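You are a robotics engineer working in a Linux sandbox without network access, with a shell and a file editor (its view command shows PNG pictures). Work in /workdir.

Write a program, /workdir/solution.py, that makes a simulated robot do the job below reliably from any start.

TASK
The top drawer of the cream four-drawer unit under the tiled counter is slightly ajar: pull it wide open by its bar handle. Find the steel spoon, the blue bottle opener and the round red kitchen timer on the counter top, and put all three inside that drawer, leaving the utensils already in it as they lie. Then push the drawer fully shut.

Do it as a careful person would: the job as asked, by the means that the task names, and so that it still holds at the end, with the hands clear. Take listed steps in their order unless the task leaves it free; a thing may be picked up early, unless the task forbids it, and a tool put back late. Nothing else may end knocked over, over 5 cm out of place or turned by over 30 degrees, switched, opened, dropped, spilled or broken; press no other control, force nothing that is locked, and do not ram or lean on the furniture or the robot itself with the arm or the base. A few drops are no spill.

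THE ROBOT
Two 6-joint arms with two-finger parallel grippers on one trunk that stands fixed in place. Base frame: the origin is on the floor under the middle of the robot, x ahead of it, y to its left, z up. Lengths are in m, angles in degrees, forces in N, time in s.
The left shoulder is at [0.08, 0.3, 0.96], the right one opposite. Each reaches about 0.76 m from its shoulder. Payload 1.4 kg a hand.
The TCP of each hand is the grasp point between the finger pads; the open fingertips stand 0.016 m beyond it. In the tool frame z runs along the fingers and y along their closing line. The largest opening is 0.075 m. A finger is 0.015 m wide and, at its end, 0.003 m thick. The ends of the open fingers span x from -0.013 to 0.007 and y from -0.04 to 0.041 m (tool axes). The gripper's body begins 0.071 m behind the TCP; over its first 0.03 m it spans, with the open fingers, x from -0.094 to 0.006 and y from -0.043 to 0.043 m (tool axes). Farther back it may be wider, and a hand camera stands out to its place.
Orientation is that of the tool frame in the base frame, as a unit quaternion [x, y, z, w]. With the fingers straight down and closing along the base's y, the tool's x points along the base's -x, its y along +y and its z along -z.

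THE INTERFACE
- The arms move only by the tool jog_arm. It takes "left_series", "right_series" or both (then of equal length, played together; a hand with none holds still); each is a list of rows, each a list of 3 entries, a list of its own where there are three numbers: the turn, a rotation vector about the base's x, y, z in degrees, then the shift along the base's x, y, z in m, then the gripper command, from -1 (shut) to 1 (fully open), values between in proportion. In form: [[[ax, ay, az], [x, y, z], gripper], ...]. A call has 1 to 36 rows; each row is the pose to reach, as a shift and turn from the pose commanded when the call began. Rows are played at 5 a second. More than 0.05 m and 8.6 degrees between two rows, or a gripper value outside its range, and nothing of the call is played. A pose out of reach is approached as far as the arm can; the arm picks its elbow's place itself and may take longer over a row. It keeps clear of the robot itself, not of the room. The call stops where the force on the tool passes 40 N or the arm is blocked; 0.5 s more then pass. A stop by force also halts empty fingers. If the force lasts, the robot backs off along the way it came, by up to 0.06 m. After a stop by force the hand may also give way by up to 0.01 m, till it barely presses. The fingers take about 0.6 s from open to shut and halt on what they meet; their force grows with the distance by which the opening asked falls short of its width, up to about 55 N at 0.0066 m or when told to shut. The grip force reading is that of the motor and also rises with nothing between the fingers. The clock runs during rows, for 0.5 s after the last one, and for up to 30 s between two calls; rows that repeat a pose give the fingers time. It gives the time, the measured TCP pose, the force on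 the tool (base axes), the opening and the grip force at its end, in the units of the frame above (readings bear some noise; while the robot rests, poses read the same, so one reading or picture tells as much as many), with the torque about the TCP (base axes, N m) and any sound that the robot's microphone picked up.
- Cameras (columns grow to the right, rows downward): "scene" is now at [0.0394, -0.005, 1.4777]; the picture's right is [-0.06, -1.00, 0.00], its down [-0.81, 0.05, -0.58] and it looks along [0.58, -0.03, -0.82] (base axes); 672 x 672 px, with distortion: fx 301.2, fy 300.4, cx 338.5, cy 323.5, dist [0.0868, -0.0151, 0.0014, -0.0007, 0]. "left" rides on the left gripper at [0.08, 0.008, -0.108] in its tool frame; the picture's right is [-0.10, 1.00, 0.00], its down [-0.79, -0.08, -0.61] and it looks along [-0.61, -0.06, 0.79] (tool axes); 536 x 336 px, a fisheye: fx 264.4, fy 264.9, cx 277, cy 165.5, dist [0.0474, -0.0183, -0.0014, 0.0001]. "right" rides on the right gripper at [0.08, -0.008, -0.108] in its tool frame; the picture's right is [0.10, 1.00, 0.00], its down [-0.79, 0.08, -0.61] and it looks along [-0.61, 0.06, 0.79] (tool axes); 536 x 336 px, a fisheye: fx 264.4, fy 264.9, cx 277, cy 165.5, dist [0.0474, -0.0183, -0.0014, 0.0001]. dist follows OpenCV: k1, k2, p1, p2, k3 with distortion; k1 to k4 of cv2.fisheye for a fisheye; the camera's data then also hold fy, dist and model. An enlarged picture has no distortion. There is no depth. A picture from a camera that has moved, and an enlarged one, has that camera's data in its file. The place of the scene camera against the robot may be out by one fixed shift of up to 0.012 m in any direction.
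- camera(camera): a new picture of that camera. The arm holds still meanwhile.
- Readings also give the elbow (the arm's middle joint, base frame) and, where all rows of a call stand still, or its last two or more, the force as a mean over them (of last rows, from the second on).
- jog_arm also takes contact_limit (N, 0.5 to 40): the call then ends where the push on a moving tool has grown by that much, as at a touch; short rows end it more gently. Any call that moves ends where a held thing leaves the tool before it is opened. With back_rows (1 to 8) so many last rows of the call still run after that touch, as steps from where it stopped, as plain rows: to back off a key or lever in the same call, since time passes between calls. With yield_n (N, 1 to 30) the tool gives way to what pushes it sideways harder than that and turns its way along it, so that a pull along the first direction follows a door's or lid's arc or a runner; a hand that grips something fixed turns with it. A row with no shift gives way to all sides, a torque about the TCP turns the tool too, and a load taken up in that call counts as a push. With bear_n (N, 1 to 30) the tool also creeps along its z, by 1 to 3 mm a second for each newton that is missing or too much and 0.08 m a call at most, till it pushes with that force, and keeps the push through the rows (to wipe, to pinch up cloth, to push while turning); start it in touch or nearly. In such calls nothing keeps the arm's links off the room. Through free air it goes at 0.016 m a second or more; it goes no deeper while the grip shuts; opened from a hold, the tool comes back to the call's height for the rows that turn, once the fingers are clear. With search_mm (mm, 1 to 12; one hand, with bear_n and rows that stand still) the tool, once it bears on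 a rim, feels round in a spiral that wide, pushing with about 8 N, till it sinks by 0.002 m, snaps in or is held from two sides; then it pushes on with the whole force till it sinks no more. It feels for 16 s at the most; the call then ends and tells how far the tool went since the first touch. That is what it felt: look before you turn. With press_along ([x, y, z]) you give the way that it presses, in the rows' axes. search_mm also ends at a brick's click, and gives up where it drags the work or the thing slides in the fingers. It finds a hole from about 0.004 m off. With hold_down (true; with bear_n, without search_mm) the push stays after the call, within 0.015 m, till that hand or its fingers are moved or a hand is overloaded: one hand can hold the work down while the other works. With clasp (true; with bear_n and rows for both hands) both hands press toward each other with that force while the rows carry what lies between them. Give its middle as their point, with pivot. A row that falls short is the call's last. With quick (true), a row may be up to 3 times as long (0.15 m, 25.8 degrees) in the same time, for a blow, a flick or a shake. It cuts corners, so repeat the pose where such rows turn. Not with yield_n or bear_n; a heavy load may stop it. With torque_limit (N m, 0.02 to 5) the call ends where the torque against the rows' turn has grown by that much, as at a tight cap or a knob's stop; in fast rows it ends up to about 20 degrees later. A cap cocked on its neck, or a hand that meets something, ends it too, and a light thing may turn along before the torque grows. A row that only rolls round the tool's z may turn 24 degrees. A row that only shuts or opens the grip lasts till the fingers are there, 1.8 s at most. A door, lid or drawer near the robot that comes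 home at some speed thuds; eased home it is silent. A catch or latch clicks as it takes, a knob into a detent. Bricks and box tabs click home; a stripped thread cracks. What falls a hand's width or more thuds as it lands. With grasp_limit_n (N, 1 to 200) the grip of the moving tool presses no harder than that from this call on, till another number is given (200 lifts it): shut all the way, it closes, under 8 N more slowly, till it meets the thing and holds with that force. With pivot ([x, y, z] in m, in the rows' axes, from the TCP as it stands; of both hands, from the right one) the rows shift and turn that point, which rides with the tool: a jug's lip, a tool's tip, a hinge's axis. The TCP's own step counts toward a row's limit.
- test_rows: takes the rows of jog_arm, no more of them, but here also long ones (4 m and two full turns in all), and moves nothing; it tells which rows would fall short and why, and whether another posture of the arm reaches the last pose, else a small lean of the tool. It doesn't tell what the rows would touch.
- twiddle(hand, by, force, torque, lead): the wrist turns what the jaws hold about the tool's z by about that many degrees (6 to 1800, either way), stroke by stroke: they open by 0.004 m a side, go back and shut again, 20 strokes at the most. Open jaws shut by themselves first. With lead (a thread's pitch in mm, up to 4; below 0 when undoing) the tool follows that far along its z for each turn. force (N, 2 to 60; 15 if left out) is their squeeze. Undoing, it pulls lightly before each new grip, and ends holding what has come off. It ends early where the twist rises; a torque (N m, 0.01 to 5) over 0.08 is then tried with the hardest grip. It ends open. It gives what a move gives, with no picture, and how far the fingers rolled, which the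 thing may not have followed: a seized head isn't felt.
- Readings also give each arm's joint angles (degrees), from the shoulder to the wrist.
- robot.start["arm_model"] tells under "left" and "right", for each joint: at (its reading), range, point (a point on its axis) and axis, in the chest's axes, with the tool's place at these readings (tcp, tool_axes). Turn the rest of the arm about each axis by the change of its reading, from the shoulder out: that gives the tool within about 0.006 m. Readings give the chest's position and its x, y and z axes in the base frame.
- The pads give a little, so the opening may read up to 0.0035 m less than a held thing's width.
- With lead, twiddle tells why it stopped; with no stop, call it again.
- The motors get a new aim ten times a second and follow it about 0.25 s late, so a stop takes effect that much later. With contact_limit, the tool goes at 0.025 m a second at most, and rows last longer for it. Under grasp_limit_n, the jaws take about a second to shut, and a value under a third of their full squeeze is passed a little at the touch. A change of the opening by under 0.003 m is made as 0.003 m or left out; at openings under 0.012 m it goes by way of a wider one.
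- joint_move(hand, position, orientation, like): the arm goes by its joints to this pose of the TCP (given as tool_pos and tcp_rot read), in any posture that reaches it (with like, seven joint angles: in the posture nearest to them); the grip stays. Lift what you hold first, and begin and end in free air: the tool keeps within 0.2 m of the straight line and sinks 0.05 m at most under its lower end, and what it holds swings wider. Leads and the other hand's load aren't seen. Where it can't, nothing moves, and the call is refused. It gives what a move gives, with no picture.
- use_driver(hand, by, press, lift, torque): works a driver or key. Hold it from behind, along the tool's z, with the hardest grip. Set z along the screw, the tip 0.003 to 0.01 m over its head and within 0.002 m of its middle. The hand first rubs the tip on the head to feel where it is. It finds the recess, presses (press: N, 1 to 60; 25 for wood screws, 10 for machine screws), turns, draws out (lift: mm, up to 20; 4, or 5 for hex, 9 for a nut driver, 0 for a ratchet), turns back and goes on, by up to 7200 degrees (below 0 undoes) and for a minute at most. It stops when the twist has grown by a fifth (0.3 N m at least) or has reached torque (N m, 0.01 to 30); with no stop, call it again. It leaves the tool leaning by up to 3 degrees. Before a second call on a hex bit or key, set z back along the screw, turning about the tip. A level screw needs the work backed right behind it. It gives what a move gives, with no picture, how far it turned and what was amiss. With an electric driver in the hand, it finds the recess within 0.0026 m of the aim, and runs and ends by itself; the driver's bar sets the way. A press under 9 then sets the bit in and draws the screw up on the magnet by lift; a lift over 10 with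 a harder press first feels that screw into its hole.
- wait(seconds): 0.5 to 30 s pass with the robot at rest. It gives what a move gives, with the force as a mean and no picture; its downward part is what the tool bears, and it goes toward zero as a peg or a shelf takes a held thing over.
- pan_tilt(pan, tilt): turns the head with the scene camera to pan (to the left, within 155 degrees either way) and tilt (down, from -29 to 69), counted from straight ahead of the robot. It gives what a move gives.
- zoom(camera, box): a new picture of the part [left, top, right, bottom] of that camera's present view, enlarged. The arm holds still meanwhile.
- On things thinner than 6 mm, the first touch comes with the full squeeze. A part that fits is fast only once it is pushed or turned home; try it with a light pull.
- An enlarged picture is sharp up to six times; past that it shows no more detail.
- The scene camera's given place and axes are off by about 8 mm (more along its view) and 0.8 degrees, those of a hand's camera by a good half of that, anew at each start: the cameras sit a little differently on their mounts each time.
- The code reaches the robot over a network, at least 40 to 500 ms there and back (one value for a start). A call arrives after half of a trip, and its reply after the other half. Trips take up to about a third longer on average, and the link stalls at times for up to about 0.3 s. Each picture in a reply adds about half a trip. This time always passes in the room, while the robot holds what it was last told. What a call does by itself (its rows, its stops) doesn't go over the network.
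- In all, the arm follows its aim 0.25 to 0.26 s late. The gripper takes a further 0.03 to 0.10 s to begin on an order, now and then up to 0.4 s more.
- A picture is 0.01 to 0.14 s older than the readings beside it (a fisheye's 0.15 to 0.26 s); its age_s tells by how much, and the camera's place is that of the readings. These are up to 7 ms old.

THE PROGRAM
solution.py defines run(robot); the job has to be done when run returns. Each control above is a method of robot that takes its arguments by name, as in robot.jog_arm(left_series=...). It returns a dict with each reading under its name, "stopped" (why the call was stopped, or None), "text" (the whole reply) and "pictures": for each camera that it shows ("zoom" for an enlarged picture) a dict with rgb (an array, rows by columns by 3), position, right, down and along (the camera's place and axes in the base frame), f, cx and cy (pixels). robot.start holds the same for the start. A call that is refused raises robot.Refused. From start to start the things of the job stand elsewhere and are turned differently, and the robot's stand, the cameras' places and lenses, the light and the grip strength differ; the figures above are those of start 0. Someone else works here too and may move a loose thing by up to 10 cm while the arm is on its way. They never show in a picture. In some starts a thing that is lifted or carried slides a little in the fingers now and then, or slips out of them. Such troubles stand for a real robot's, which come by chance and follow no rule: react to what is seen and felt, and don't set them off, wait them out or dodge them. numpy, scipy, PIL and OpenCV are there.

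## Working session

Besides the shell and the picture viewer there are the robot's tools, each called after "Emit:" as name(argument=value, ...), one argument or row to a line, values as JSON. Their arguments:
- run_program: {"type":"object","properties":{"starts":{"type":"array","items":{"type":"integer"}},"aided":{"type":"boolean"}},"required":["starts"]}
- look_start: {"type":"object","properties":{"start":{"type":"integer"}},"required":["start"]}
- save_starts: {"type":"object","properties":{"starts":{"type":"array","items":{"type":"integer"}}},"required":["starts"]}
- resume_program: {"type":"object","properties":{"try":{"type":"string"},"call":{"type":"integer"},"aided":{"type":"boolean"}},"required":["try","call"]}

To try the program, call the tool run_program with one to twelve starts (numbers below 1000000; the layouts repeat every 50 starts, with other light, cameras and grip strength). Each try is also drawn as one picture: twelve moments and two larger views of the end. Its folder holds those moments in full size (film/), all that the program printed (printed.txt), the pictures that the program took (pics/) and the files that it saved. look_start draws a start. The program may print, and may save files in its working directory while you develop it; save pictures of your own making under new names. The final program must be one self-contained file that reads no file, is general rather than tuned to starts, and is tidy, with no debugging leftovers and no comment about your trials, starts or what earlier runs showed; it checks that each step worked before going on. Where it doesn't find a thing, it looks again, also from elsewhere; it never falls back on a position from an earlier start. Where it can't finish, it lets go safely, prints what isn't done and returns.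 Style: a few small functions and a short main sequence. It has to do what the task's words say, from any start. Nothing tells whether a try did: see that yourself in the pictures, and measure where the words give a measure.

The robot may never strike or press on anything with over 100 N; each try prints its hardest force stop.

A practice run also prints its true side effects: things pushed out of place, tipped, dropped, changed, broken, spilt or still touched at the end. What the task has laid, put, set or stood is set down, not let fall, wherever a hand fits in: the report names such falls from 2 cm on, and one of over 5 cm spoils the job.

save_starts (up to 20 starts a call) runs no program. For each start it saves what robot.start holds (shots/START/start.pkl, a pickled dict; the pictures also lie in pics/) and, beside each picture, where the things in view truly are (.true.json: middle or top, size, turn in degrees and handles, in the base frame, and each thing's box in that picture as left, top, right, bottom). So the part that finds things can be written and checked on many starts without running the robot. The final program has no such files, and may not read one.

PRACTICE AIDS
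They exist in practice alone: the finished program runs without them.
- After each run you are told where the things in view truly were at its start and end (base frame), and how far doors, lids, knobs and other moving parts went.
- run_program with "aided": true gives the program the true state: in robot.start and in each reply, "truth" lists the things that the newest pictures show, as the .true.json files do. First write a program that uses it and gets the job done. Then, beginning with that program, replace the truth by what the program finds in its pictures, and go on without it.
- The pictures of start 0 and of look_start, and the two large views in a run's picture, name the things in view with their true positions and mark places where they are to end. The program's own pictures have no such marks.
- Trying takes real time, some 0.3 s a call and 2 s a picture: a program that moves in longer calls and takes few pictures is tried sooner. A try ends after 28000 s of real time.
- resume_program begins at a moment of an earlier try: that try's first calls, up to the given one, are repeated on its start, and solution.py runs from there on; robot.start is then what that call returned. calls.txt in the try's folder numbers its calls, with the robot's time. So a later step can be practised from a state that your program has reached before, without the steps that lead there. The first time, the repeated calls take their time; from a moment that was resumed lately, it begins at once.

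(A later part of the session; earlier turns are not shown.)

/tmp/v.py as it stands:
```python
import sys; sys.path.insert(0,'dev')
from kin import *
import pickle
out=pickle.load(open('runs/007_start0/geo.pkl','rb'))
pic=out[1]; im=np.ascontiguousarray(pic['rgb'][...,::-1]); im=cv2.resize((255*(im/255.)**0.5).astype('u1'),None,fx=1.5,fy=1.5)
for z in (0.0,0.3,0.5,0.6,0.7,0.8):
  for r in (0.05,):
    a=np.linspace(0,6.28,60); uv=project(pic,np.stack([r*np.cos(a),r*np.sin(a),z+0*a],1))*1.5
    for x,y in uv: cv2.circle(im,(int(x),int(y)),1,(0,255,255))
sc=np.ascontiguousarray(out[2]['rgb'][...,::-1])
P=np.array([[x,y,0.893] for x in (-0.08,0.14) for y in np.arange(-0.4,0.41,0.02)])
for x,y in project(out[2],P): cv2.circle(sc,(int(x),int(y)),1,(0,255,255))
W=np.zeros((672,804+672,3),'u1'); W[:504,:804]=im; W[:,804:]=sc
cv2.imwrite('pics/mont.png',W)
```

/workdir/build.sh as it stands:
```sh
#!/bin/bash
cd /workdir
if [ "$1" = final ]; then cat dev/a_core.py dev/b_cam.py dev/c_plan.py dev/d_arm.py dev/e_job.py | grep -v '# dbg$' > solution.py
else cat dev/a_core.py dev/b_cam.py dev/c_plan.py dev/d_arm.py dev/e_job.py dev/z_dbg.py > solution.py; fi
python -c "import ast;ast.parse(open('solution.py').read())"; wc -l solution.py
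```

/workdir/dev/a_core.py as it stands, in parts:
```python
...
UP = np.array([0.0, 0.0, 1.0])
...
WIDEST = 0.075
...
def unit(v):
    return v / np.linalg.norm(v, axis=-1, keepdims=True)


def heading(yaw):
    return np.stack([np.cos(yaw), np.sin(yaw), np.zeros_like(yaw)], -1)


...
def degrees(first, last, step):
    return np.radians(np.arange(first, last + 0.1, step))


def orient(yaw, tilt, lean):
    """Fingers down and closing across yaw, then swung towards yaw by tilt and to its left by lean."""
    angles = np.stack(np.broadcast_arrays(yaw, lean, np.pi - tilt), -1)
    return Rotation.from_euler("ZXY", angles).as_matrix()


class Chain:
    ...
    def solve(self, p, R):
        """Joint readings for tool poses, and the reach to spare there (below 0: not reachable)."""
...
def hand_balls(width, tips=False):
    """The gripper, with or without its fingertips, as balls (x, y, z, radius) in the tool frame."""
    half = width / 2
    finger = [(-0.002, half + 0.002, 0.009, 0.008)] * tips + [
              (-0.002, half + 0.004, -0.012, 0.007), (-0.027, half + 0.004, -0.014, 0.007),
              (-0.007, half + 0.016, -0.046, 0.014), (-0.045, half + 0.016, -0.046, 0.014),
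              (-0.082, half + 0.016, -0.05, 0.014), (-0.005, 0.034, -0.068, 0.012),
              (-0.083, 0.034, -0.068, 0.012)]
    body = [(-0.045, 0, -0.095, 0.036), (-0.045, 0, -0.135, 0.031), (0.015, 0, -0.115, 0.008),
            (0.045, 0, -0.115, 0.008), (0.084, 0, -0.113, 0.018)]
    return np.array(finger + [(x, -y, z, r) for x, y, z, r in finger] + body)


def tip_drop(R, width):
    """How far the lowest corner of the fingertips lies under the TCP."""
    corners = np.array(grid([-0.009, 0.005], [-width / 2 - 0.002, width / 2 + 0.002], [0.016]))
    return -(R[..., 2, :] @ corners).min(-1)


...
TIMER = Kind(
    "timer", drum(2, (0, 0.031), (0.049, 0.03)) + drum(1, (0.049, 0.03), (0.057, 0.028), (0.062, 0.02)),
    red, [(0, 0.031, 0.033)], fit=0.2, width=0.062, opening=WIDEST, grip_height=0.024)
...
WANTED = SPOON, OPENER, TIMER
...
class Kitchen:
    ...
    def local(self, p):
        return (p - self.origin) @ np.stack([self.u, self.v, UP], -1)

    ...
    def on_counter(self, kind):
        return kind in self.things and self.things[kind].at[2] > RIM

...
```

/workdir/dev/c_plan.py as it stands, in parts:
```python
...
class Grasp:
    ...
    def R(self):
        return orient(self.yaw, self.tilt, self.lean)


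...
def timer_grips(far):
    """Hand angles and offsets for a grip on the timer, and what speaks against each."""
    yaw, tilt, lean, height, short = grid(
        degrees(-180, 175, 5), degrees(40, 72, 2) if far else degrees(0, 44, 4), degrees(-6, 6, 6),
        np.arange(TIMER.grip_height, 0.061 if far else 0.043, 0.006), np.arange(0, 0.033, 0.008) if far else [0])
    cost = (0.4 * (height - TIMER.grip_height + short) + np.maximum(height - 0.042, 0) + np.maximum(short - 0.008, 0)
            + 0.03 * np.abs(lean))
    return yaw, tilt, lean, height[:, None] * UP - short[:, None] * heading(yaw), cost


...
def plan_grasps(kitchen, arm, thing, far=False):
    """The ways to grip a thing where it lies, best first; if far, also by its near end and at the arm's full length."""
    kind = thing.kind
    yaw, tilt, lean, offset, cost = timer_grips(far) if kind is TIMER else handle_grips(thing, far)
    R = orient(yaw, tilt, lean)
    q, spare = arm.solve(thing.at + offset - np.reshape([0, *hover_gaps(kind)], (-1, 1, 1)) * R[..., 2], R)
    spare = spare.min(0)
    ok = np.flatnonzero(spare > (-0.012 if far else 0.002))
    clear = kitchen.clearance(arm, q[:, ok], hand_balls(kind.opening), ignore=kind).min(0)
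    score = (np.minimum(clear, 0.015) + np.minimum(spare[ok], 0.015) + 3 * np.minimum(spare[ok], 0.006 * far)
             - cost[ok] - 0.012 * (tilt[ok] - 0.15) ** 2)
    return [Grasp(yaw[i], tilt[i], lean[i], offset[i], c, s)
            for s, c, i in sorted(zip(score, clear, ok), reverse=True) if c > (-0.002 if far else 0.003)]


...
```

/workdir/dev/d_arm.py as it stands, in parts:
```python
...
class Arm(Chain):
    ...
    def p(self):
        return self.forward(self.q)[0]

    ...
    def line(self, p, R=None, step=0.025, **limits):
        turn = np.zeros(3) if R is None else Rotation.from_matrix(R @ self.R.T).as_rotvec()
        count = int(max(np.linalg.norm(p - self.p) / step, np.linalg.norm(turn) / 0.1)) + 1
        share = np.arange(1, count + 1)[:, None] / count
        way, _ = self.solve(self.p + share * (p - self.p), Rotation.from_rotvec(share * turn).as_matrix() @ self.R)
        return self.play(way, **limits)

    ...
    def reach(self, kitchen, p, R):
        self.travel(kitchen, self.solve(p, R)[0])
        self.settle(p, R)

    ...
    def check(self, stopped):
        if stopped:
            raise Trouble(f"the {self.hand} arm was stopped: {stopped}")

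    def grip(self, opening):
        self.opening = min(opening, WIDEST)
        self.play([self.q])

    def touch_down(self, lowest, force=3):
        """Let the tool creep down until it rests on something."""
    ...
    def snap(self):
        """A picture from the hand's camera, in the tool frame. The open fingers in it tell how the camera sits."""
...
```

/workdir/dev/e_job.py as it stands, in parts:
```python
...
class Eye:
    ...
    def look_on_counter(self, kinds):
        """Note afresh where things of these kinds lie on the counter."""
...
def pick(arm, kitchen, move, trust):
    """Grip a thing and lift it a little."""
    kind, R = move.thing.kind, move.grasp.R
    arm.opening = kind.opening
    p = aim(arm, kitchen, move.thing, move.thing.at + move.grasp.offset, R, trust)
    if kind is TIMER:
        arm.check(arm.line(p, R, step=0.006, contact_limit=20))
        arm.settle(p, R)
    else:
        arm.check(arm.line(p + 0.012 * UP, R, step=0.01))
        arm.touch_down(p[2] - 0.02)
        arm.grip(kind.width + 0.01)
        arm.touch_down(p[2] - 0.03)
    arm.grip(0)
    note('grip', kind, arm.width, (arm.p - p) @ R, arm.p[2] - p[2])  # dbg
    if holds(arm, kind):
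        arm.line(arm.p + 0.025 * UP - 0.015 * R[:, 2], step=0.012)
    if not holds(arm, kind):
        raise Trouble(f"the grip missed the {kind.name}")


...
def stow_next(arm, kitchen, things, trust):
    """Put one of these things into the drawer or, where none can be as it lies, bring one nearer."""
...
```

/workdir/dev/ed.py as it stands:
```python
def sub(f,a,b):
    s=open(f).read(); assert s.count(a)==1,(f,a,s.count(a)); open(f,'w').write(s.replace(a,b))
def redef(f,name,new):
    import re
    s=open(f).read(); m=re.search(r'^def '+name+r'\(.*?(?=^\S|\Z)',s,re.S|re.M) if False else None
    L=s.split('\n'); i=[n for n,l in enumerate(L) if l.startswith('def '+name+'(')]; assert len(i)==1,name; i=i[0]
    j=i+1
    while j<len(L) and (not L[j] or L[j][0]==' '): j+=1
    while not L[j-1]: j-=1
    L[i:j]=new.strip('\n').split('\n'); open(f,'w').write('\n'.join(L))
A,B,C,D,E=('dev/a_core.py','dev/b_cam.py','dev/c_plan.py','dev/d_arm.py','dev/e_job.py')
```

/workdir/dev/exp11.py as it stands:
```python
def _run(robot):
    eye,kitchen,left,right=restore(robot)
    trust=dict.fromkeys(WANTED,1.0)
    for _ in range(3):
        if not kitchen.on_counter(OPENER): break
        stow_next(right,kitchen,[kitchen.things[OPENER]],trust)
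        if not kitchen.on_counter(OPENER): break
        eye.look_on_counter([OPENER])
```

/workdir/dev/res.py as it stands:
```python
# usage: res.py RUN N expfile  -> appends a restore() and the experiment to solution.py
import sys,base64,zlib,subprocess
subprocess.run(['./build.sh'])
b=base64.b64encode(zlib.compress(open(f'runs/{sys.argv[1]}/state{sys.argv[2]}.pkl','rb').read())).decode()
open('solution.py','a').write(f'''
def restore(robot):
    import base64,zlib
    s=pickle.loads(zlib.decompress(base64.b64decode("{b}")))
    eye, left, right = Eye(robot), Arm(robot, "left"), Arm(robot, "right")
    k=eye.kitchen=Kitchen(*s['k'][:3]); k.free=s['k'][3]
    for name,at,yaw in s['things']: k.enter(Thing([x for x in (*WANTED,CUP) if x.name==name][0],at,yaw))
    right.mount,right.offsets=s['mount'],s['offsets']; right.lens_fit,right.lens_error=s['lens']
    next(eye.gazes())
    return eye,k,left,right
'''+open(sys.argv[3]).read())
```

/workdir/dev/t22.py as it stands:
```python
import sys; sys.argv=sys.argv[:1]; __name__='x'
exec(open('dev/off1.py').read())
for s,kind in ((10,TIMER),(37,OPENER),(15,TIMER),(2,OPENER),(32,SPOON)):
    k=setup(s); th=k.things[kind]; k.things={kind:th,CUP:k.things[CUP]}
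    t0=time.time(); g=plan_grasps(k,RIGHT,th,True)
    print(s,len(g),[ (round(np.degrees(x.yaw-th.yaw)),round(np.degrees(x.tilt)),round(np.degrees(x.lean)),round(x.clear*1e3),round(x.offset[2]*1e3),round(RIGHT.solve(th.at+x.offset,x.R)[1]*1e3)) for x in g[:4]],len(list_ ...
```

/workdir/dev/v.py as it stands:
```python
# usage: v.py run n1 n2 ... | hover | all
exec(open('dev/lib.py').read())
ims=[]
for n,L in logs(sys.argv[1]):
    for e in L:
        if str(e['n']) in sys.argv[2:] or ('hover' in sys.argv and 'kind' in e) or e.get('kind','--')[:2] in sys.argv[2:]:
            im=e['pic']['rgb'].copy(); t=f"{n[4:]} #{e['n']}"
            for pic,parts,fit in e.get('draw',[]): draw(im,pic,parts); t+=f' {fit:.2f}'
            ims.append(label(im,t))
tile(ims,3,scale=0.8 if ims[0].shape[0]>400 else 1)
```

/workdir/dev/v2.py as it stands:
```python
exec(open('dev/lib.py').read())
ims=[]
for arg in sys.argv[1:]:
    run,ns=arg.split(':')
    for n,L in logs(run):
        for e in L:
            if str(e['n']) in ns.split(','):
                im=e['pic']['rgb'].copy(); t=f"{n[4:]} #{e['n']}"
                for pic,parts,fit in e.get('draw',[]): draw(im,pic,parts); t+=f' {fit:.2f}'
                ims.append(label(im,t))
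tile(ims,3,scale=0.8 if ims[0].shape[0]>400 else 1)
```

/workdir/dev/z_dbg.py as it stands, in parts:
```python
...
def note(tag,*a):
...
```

```bash
cd /workdir; for s in 10 110 187; do echo == $s; grep learn runs/028_start$s/notes.txt; sed -n '/fetch/,$p' runs/028_start$s/notes.txt | grep -vE "hand right|seen (meas|spoon)" | head -19; done; python dev/v2.py 028_start10/../028_start10:0 2>/dev/null
```

```text
== 10
47 learn 3 [0.3, 0.3, -0.0, 0.2, 0.3, 0.0] [-11,-1,1] [0,1,1]
116 fetch timer [70,0] [-32,-6,60] 0.002 ([542,-237,900] y356)
120 hover timer 0.379 [0,-4,5]
123 hover timer 0.347 [-5,-2,8]
126 grip timer 0.000 [11,-1,-9] -0.007
131 seen timer 0.494 ([807,-148,900] y0)
132 seen bottl 0.189 ([626,49,754] y226)
== 110
33 learn 3 [0.3, 0.4, -0.0, 1.5, 0.2, 0.0] [-3,-8,0] [1,0,1]
101 fetch timer [66,0] [-24,-4,48] -0.001 ([550,-240,900] y355)
106 hover timer 0.289 [5,1,15]
109 hover timer 0.263 [-5,1,10]
112 grip timer 0.000 [2,0,-11] 0.002
117 seen timer 0.467 ([790,-166,900] y0)
118 seen bottl 0.389 ([478,187,754] y223)
118 fetch timer [68,0] [-32,-6,54] 0.000 ([550,-240,900] y305)
125 hover timer 0.294 [6,-2,15]
128 hover timer 0.277 [-6,0,10]
131 grip timer 0.000 [3,0,-12] 0.001
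136 seen timer 0.472 ([792,-166,900] y0)
137 seen bottl 0.389 ([478,187,754] y223)
137 fetch timer [68,0] [-32,-6,54] 0.000 ([550,-240,900] y305)
141 hover timer 0.285 [6,-2,15]
146 hover timer 0.271 [-6,-1,10]
149 grip timer 0.000 [5,-1,-13] -0.000
154 seen timer 0.475 ([792,-166,900] y0)
155 seen bottl 0.392 ([478,187,754] y223)
155 fetch timer [68,0] [-32,-6,54] 0.000 ([550,-240,900] y305)
== 187
39 learn 5 [0.7, 0.3, -0.0, 2.7, -1.0, -0.1] [10,-2,0] [1,3,3,3,5]
104 fetch bottl [50,-50] [-27,-56,27] 0.006 ([681,-258,900] y70)
109 hover bottl 0.244 [9,-7,3]
113 hover bottl 0.273 [-6,1,2]
115 touch -0.007 [9,1,2]
117 touch -0.006 [4,0,3]
118 STOP jog_arm stopped in row 1 (right hand): the held thing left the tool; the commanded pose is now the
118 grip bottl 0.000 [4,5,6] -0.009
123 seen bottl 0.362 ([805,-25,900] y96)
124 seen timer 0.582 ([385,11,754] y0)
124 fetch bottl [55,-55] [-18,-61,26] 0.001 ([681,-278,900] y70)
124 route right None 0.019
128 hover bottl 0.286 [7,-9,6]
132 hover bottl 0.248 [-2,1,0]
134 touch -0.015 [-10,-3,1]
135 touch -0.000 [3,1,1]
137 touch -0.001 [4,1,3]
138 grip bottl 0.000 [4,19,-3] -0.016
143 seen bottl 0.368 ([805,-25,900] y96)
144 seen timer 0.585 ([385,11,754] y0)
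```

```bash
cd /workdir; python - <<'X'
exec(open('dev/ed.py').read())
sub(E,'''        arm.check(arm.line(p + 0.012 * UP, R, step=0.01))
        arm.touch_down(p[2] - 0.02)
        arm.grip(kind.width + 0.01)
''','''        scoop = 0.012 * R[2, 1] * R[:, 1] * [1, 1, 0]  # a leaning hand lands short and slides its lower finger up to it
        arm.check(arm.line(p - scoop + 0.012 * UP, R, step=0.01))
        arm.touch_down(p[2] - 0.02)
        arm.line(np.r_[(p + scoop)[:2], arm.p[2]], step=0.004)
        arm.grip(kind.width + 0.01)
''')
X
ls runs/028_start187/state* runs/028_start137/state*; python dev/res.py 028_start187 104 dev/exp11.py
```

```text
runs/028_start137/state111.pkl
runs/028_start137/state143.pkl
runs/028_start137/state39.pkl
runs/028_start137/state74.pkl
runs/028_start187/state104.pkl
runs/028_start187/state124.pkl
runs/028_start187/state144.pkl
runs/028_start187/state166.pkl
runs/028_start187/state189.pkl
runs/028_start187/state213.pkl
runs/028_start187/state233.pkl
runs/028_start187/state255.pkl
runs/028_start187/state275.pkl
runs/028_start187/state293.pkl
runs/028_start187/state313.pkl
runs/028_start187/state333.pkl
runs/028_start187/state41.pkl
runs/028_start187/state70.pkl
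1289 solution.py
```

Emit:
resume_program(
  try="028_start187",
  call=104,
)

```text
start 187: the program ran to its end; ended at 290 s after 63 calls; force stops 0; side effects: none; picture: runs/029_start187/film.png
truly, at the start (base frame, m): top drawer middle [0.827, 0.19, 0.772], slid to 0.05 (shut 0.0, open 0.475); bottle opener middle [0.797, -0.03, 0.912], turned 76.0 degrees; steel spoon middle [0.737, -0.331, 0.908], turned -173.0 degrees; kitchen timer middle [0.675, -0.109, 0.917], turned -132.0 degrees; dial middle [0.675, -0.109, 0.948], turned to 0.0 degrees (shut 0.0, open 355.0); dish cloth middle [0.765, 0.306, 0.906], its own corners [[0.646, 0.343, 0.903], [0.648, 0.339, 0.91], [0.865, 0.371, 0.909], [0.864, 0.376, 0.903]], 53% lying open; hand towel middle [0.102, 0.434, 1.116], its own corners [[-0.042, 0.416, 0.989], [0.241, 0.421, 0.992], [0.237, 0.449, 0.995], [-0.038, 0.446, 0.999]], 7% lying open
truly, at the end (base frame, m): top drawer middle [0.498, 0.19, 0.772], slid to 0.3793 (shut 0.0, open 0.475); bottle opener middle [0.444, 0.109, 0.765], turned 57.0 degrees; top drawer inside top [0.564, 0.19, 0.754], turned -90.0 degrees; steel spoon middle [0.354, 0.155, 0.762], turned -82.0 degrees; kitchen timer middle [0.389, 0.013, 0.771], turned -67.0 degrees; hand towel middle [0.102, 0.434, 1.116], its own corners [[-0.042, 0.416, 0.989], [0.241, 0.421, 0.992], [0.237, 0.449, 0.995], [-0.038, 0.446, 0.999]], 7% lying open; whisk middle [0.534, 0.36, 0.78], turned 0.0 degrees; dial middle [0.389, 0.013, 0.802], turned to 0.0 degrees (shut 0.0, open 355.0); silicone spatula middle [0.534, 0.27, 0.76], turned 0.0 degrees; wooden spoon middle [0.534, 0.19, 0.762], turned 0.0 degrees
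truly, parts that move: top drawer slides from 0 (shut) to 475 (open) mm: 50 at the start, 50 to 379.4 on the way, 379.3 at the end; dial turns from 0 (shut) to 355 (open) degrees: 0 at the start, 0 to 0 on the way, 0 at the end; second drawer slides from 0 (shut) to 475 (open) mm: 0 at the start, 0 to 0 on the way, 0 at the end; kitchen scale tare button slides from 0 (shut) to 2 (open) mm: -0 at the start, -0 to -0 on the way, -0 at the end; third drawer slides from 0 (shut) to 475 (open) mm: 0 at the start, 0 to 0 on the way, 0 at the end; left cupboard door turns from 0 (shut) to 108 (open) degrees: 0 at the start, 0 to 0 on the way, 0 at the end
```

```bash
cd /workdir; grep -v touch runs/029_start187/notes.txt | grep -vE "hand r|seen"; cat > dev/exp12.py <<'E'
def _run(robot):
    eye,kitchen,left,right=restore(robot)
    right.opening=WIDEST
    for t,r in ((30,0.55),(60,0.64),(70,0.66),(76,0.68)):
        d=unit(kitchen.things[TIMER].at*[1,1,0]-right.mount*[1,1,0]); yaw=np.arctan2(d[1],d[0])-0.12
        p=right.mount*[1,1,0]+r*heading(yaw)+(0.94 if t==30 else 0.97 if t==60 else 0.995)*UP; R=orient(yaw,np.radians(t),0)
        right.reach(kitchen,p,R)
        right.touch_down(0.89); right.touch_down(0.89)
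        tt=np.arccos(-right.R[2,2])
        note('cam',t,np.degrees(tt),right.p[2]-0.9,float(tip_drop(right.R,WIDEST)),0.084*np.sin(tt)+0.018-0.113*np.cos(tt),kitchen.local(right.p))
        right.snap()
        right.line(right.p+0.06*UP)
E
python dev/res.py 028_start110 101 dev/exp12.py
```

```text
2 fetch bottl [50,-50] [-27,-56,27] 0.006 ([681,-258,900] y70)
7 hover bottl 0.220 [7,-5,2]
11 hover bottl 0.251 [-4,-2,3]
18 grip bottl 0.019 [5,1,8] -0.007
19 route right bottl -0.012
27 put bottl 0.019 [6,2,-3] ([681,-258,900] y70)
33 packing bottl t25 l-25 c18 ([432,101,754] y60)
39 hover bottl 0.409 [-1,-11,5]
42 hover bottl 0.398 [0,-3,1]
49 grip bottl 0.018 [1,-4,8] -0.005
50 route right bottl -0.005
58 put bottl 0.018 [5,5,-3] ([432,101,754] y60)
1289 solution.py
```

Emit:
resume_program(
  try="028_start110",
  call=101,
)

```text
start 110: the program ran to its end; ended at 278 s after 44 calls; force stops 0; side effects: none; picture: runs/030_start110/film.png
truly, at the start (base frame, m): top drawer middle [0.931, -0.026, 0.772], slid to 0.05 (shut 0.0, open 0.475); bottle opener middle [0.602, -0.139, 0.912], turned -112.0 degrees; steel spoon middle [0.513, -0.359, 0.908], turned -133.0 degrees; kitchen timer middle [0.808, -0.159, 0.917], turned -150.0 degrees; left cupboard door middle [0.451, -0.297, 0.506], turned to 0.0 degrees (shut 0.0, open 108.0); blender lid middle [0.569, -0.569, 0.922], turned -135.0 degrees
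truly, at the end (base frame, m): top drawer middle [0.649, 0.256, 0.772], slid to 0.4491 (shut 0.0, open 0.475); bottle opener middle [0.489, 0.202, 0.765], turned -135.0 degrees; top drawer inside top [0.696, 0.209, 0.754], turned -135.0 degrees; steel spoon middle [0.454, 0.231, 0.762], turned -155.0 degrees; kitchen timer middle [0.808, -0.159, 0.917], turned -150.0 degrees; dial middle [0.808, -0.159, 0.948], turned to 0.0 degrees (shut 0.0, open 355.0); piece of avocado middle [0.832, -0.32, 0.915], turned -115.0 degrees; piece of avocado middle [0.804, -0.357, 0.917], turned 165.0 degrees; side plate middle [0.841, -0.361, 0.91], turned -135.0 degrees; piece of avocado middle [0.849, -0.36, 0.917], turned -60.0 degrees; piece of avocado middle [0.882, -0.34, 0.919], turned 95.0 degrees; piece of avocado middle [0.832, -0.4, 0.917], turned 15.0 degrees; piece of avocado middle [0.871, -0.396, 0.917], turned -125.0 degrees; slice of banana middle [0.953, -0.227, 0.915], turned -56.0 degrees; slice of banana middle [0.946, -0.191, 0.915], turned 18.0 degrees; saucer middle [0.969, -0.205, 0.91], turned -135.0 degrees
truly, parts that move: top drawer slides from 0 (shut) to 475 (open) mm: 50 at the start, 49.9 to 449.1 on the way, 449.1 at the end; left cupboard door turns from 0 (shut) to 108 (open) degrees: 0 at the start, 0 to 0 on the way, 0 at the end; dial turns from 0 (shut) to 355 (open) degrees: 0 at the start, 0 to 0 on the way, 0 at the end; second drawer slides from 0 (shut) to 475 (open) mm: 0 at the start, 0 to 0 on the way, 0 at the end; third drawer slides from 0 (shut) to 475 (open) mm: 0 at the start, 0 to 0 on the way, 0 at the end
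```

```bash
cd /workdir; cat runs/030_start110/notes.txt | grep -v "hand r"; python dev/v.py 030 $(grep camera runs/030_start110/calls.txt | awk '$1>103{print $1-101}' | paste -sd' ')
```

```text
6 touch -0.019 [3,0,0]
7 touch -0.001 [9,1,4]
8 touch -0.000 [9,1,6]
8 cam 30 29.804 0.012 0.016 -0.038 [149,-381,912]
15 touch -0.009 [6,1,2]
16 touch -0.011 [-2,-1,0]
17 touch -0.011 [0,0,2]
18 touch -0.009 [2,0,6]
19 touch 0.000 [2,0,6]
20 touch 0.000 [2,0,6]
20 cam 60 62.130 0.029 0.012 0.039 [209,-310,929]
27 touch -0.015 [0,0,2]
28 touch -0.016 [0,0,2]
29 touch -0.011 [2,0,5]
30 touch -0.000 [-2,-1,6]
31 touch 0.000 [2,0,6]
31 cam 70 69.887 0.049 0.010 0.058 [222,-297,949]
38 touch -0.018 [-1,0,2]
39 touch -0.013 [2,1,4]
40 touch 0.001 [-1,0,6]
41 touch 0.000 [-1,0,7]
41 cam 76 76.911 0.066 0.009 0.074 [236,-281,966]
```

View /workdir/pics/mont.png

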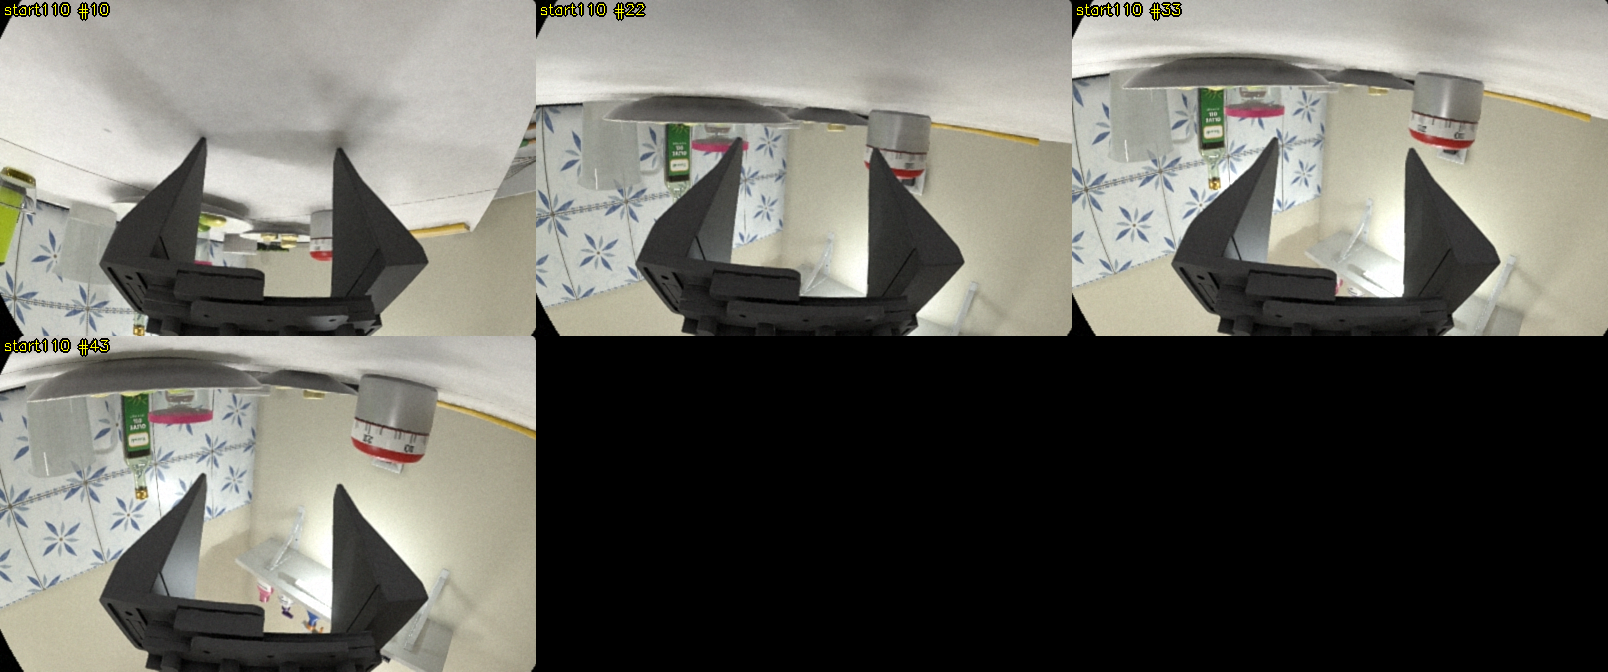

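```bash
cd /workdir; python - <<'X'
exec(open('dev/ed.py').read())
sub(A,'(0.084, 0, -0.113, 0.018)','(0.08, 0, -0.113, 0.018)')
sub(C,'degrees(40, 72, 2) if far','degrees(40, 74, 2) if far')
sub(C,'''    cost = (0.4 * (height - TIMER.grip_height + short) + np.maximum(height - 0.042, 0) + np.maximum(short - 0.008, 0)
            + 0.03 * np.abs(lean))
''','''    cost = 0.4 * (height - TIMER.grip_height) + 0.6 * np.maximum(height - 0.042, 0) + 3 * short + 0.03 * np.abs(lean)
''')
sub(C,'''+ 3 * np.minimum(spare[ok], 0.006 * far)''','''+ 2.5 * far * np.minimum(spare[ok], 0.012)''')
sub(E,'''        arm.check(arm.line(p, R, step=0.006, contact_limit=20))
''','''        while arm.solve(p, R)[1] < -0.002:
            p -= 0.002 * unit((p - arm.mount) * [1, 1, 0])
        note('fetch2', np.linalg.norm((p - arm.mount)[:2]))  # dbg
        arm.check(arm.line(p, R, step=0.006, contact_limit=20))
''')
X
cat > dev/exp11.py <<'E'
def _run(robot):
    eye,kitchen,left,right=restore(robot)
    trust=dict.fromkeys(WANTED,1.0); kind=[k for k in WANTED if kitchen.on_counter(k)][0]
    for _ in range(2):
        stow_next(right,kitchen,[kitchen.things[kind]],trust)
        if not kitchen.on_counter(kind): break
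        eye.look_on_counter([kind])
E
python dev/t22.py; ls runs/028_start10/state* runs/028_start110/state10*;  python dev/res.py 028_start110 101 dev/exp11.py
```

```text
10 155 [(160, 72, 0, 1, 60, 4), (165, 72, -6, 1, 60, 5), (160, 72, 6, 1, 60, 4), (155, 72, 6, 1, 60, 4)] 0 60 0.9228696823120117
37 105 [(-6, 55, -55, 1, 26, 12), (-12, 55, -55, 1, 26, 17), (-12, 50, -55, 3, 27, 12), (-6, 50, -55, 3, 27, 10)] 0 150 1.5065858364105225
15 9077 [(-58, 62, 0, 6, 42, 13), (-53, 62, 0, 6, 42, 13), (-63, 62, 0, 6, 42, 12), (-58, 62, 0, 0, 36, 15)] 0 150 2.299638271331787
2 2073 [(0, 55, 25, 12, 22, 20), (6, 55, 20, 13, 20, 15), (0, 55, 15, 14, 19, 13), (0, 50, 30, 12, 24, 18)] 150 150 3.4112346172332764
32 1366 [(180, 55, 0, 15, 13, 17), (180, 55, 5, 15, 15, 15), (180, 55, -5, 15, 15, 18), (180, 55, -10, 14, 16, 19)] 150 150 4.294501781463623
runs/028_start10/state116.pkl
runs/028_start10/state132.pkl
runs/028_start10/state49.pkl
runs/028_start10/state82.pkl
runs/028_start110/state101.pkl
1291 solution.py
```

Emit:
resume_program(
  try="028_start110",
  call=101,
)

```text
start 110: the program ran to its end; ended at 279 s after 42 calls; force stops 0; side effects: none; picture: runs/031_start110/film.png
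truly, at the start (base frame, m): top drawer middle [0.931, -0.026, 0.772], slid to 0.05 (shut 0.0, open 0.475); bottle opener middle [0.602, -0.139, 0.912], turned -112.0 degrees; steel spoon middle [0.513, -0.359, 0.908], turned -133.0 degrees; kitchen timer middle [0.808, -0.159, 0.917], turned -150.0 degrees; left cupboard door middle [0.451, -0.297, 0.506], turned to 0.0 degrees (shut 0.0, open 108.0); blender lid middle [0.569, -0.569, 0.922], turned -135.0 degrees
truly, at the end (base frame, m): top drawer middle [0.649, 0.256, 0.772], slid to 0.4491 (shut 0.0, open 0.475); bottle opener middle [0.489, 0.202, 0.765], turned -135.0 degrees; top drawer inside top [0.696, 0.209, 0.754], turned -135.0 degrees; steel spoon middle [0.454, 0.231, 0.762], turned -155.0 degrees; kitchen timer middle [0.829, -0.154, 0.917], turned -150.0 degrees; measuring cup middle [0.561, 0.117, 0.78], turned -45.0 degrees
truly, parts that move: top drawer slides from 0 (shut) to 475 (open) mm: 50 at the start, 50 to 449.1 on the way, 449.1 at the end; left cupboard door turns from 0 (shut) to 108 (open) degrees: 0 at the start, 0 to 0 on the way, 0 at the end; dial turns from 0 (shut) to 355 (open) degrees: 0 at the start, 0 to 1.5 on the way, 1 at the end
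Trying again, as the grip missed the timer.
Trying again, as the grip missed the timer.
```

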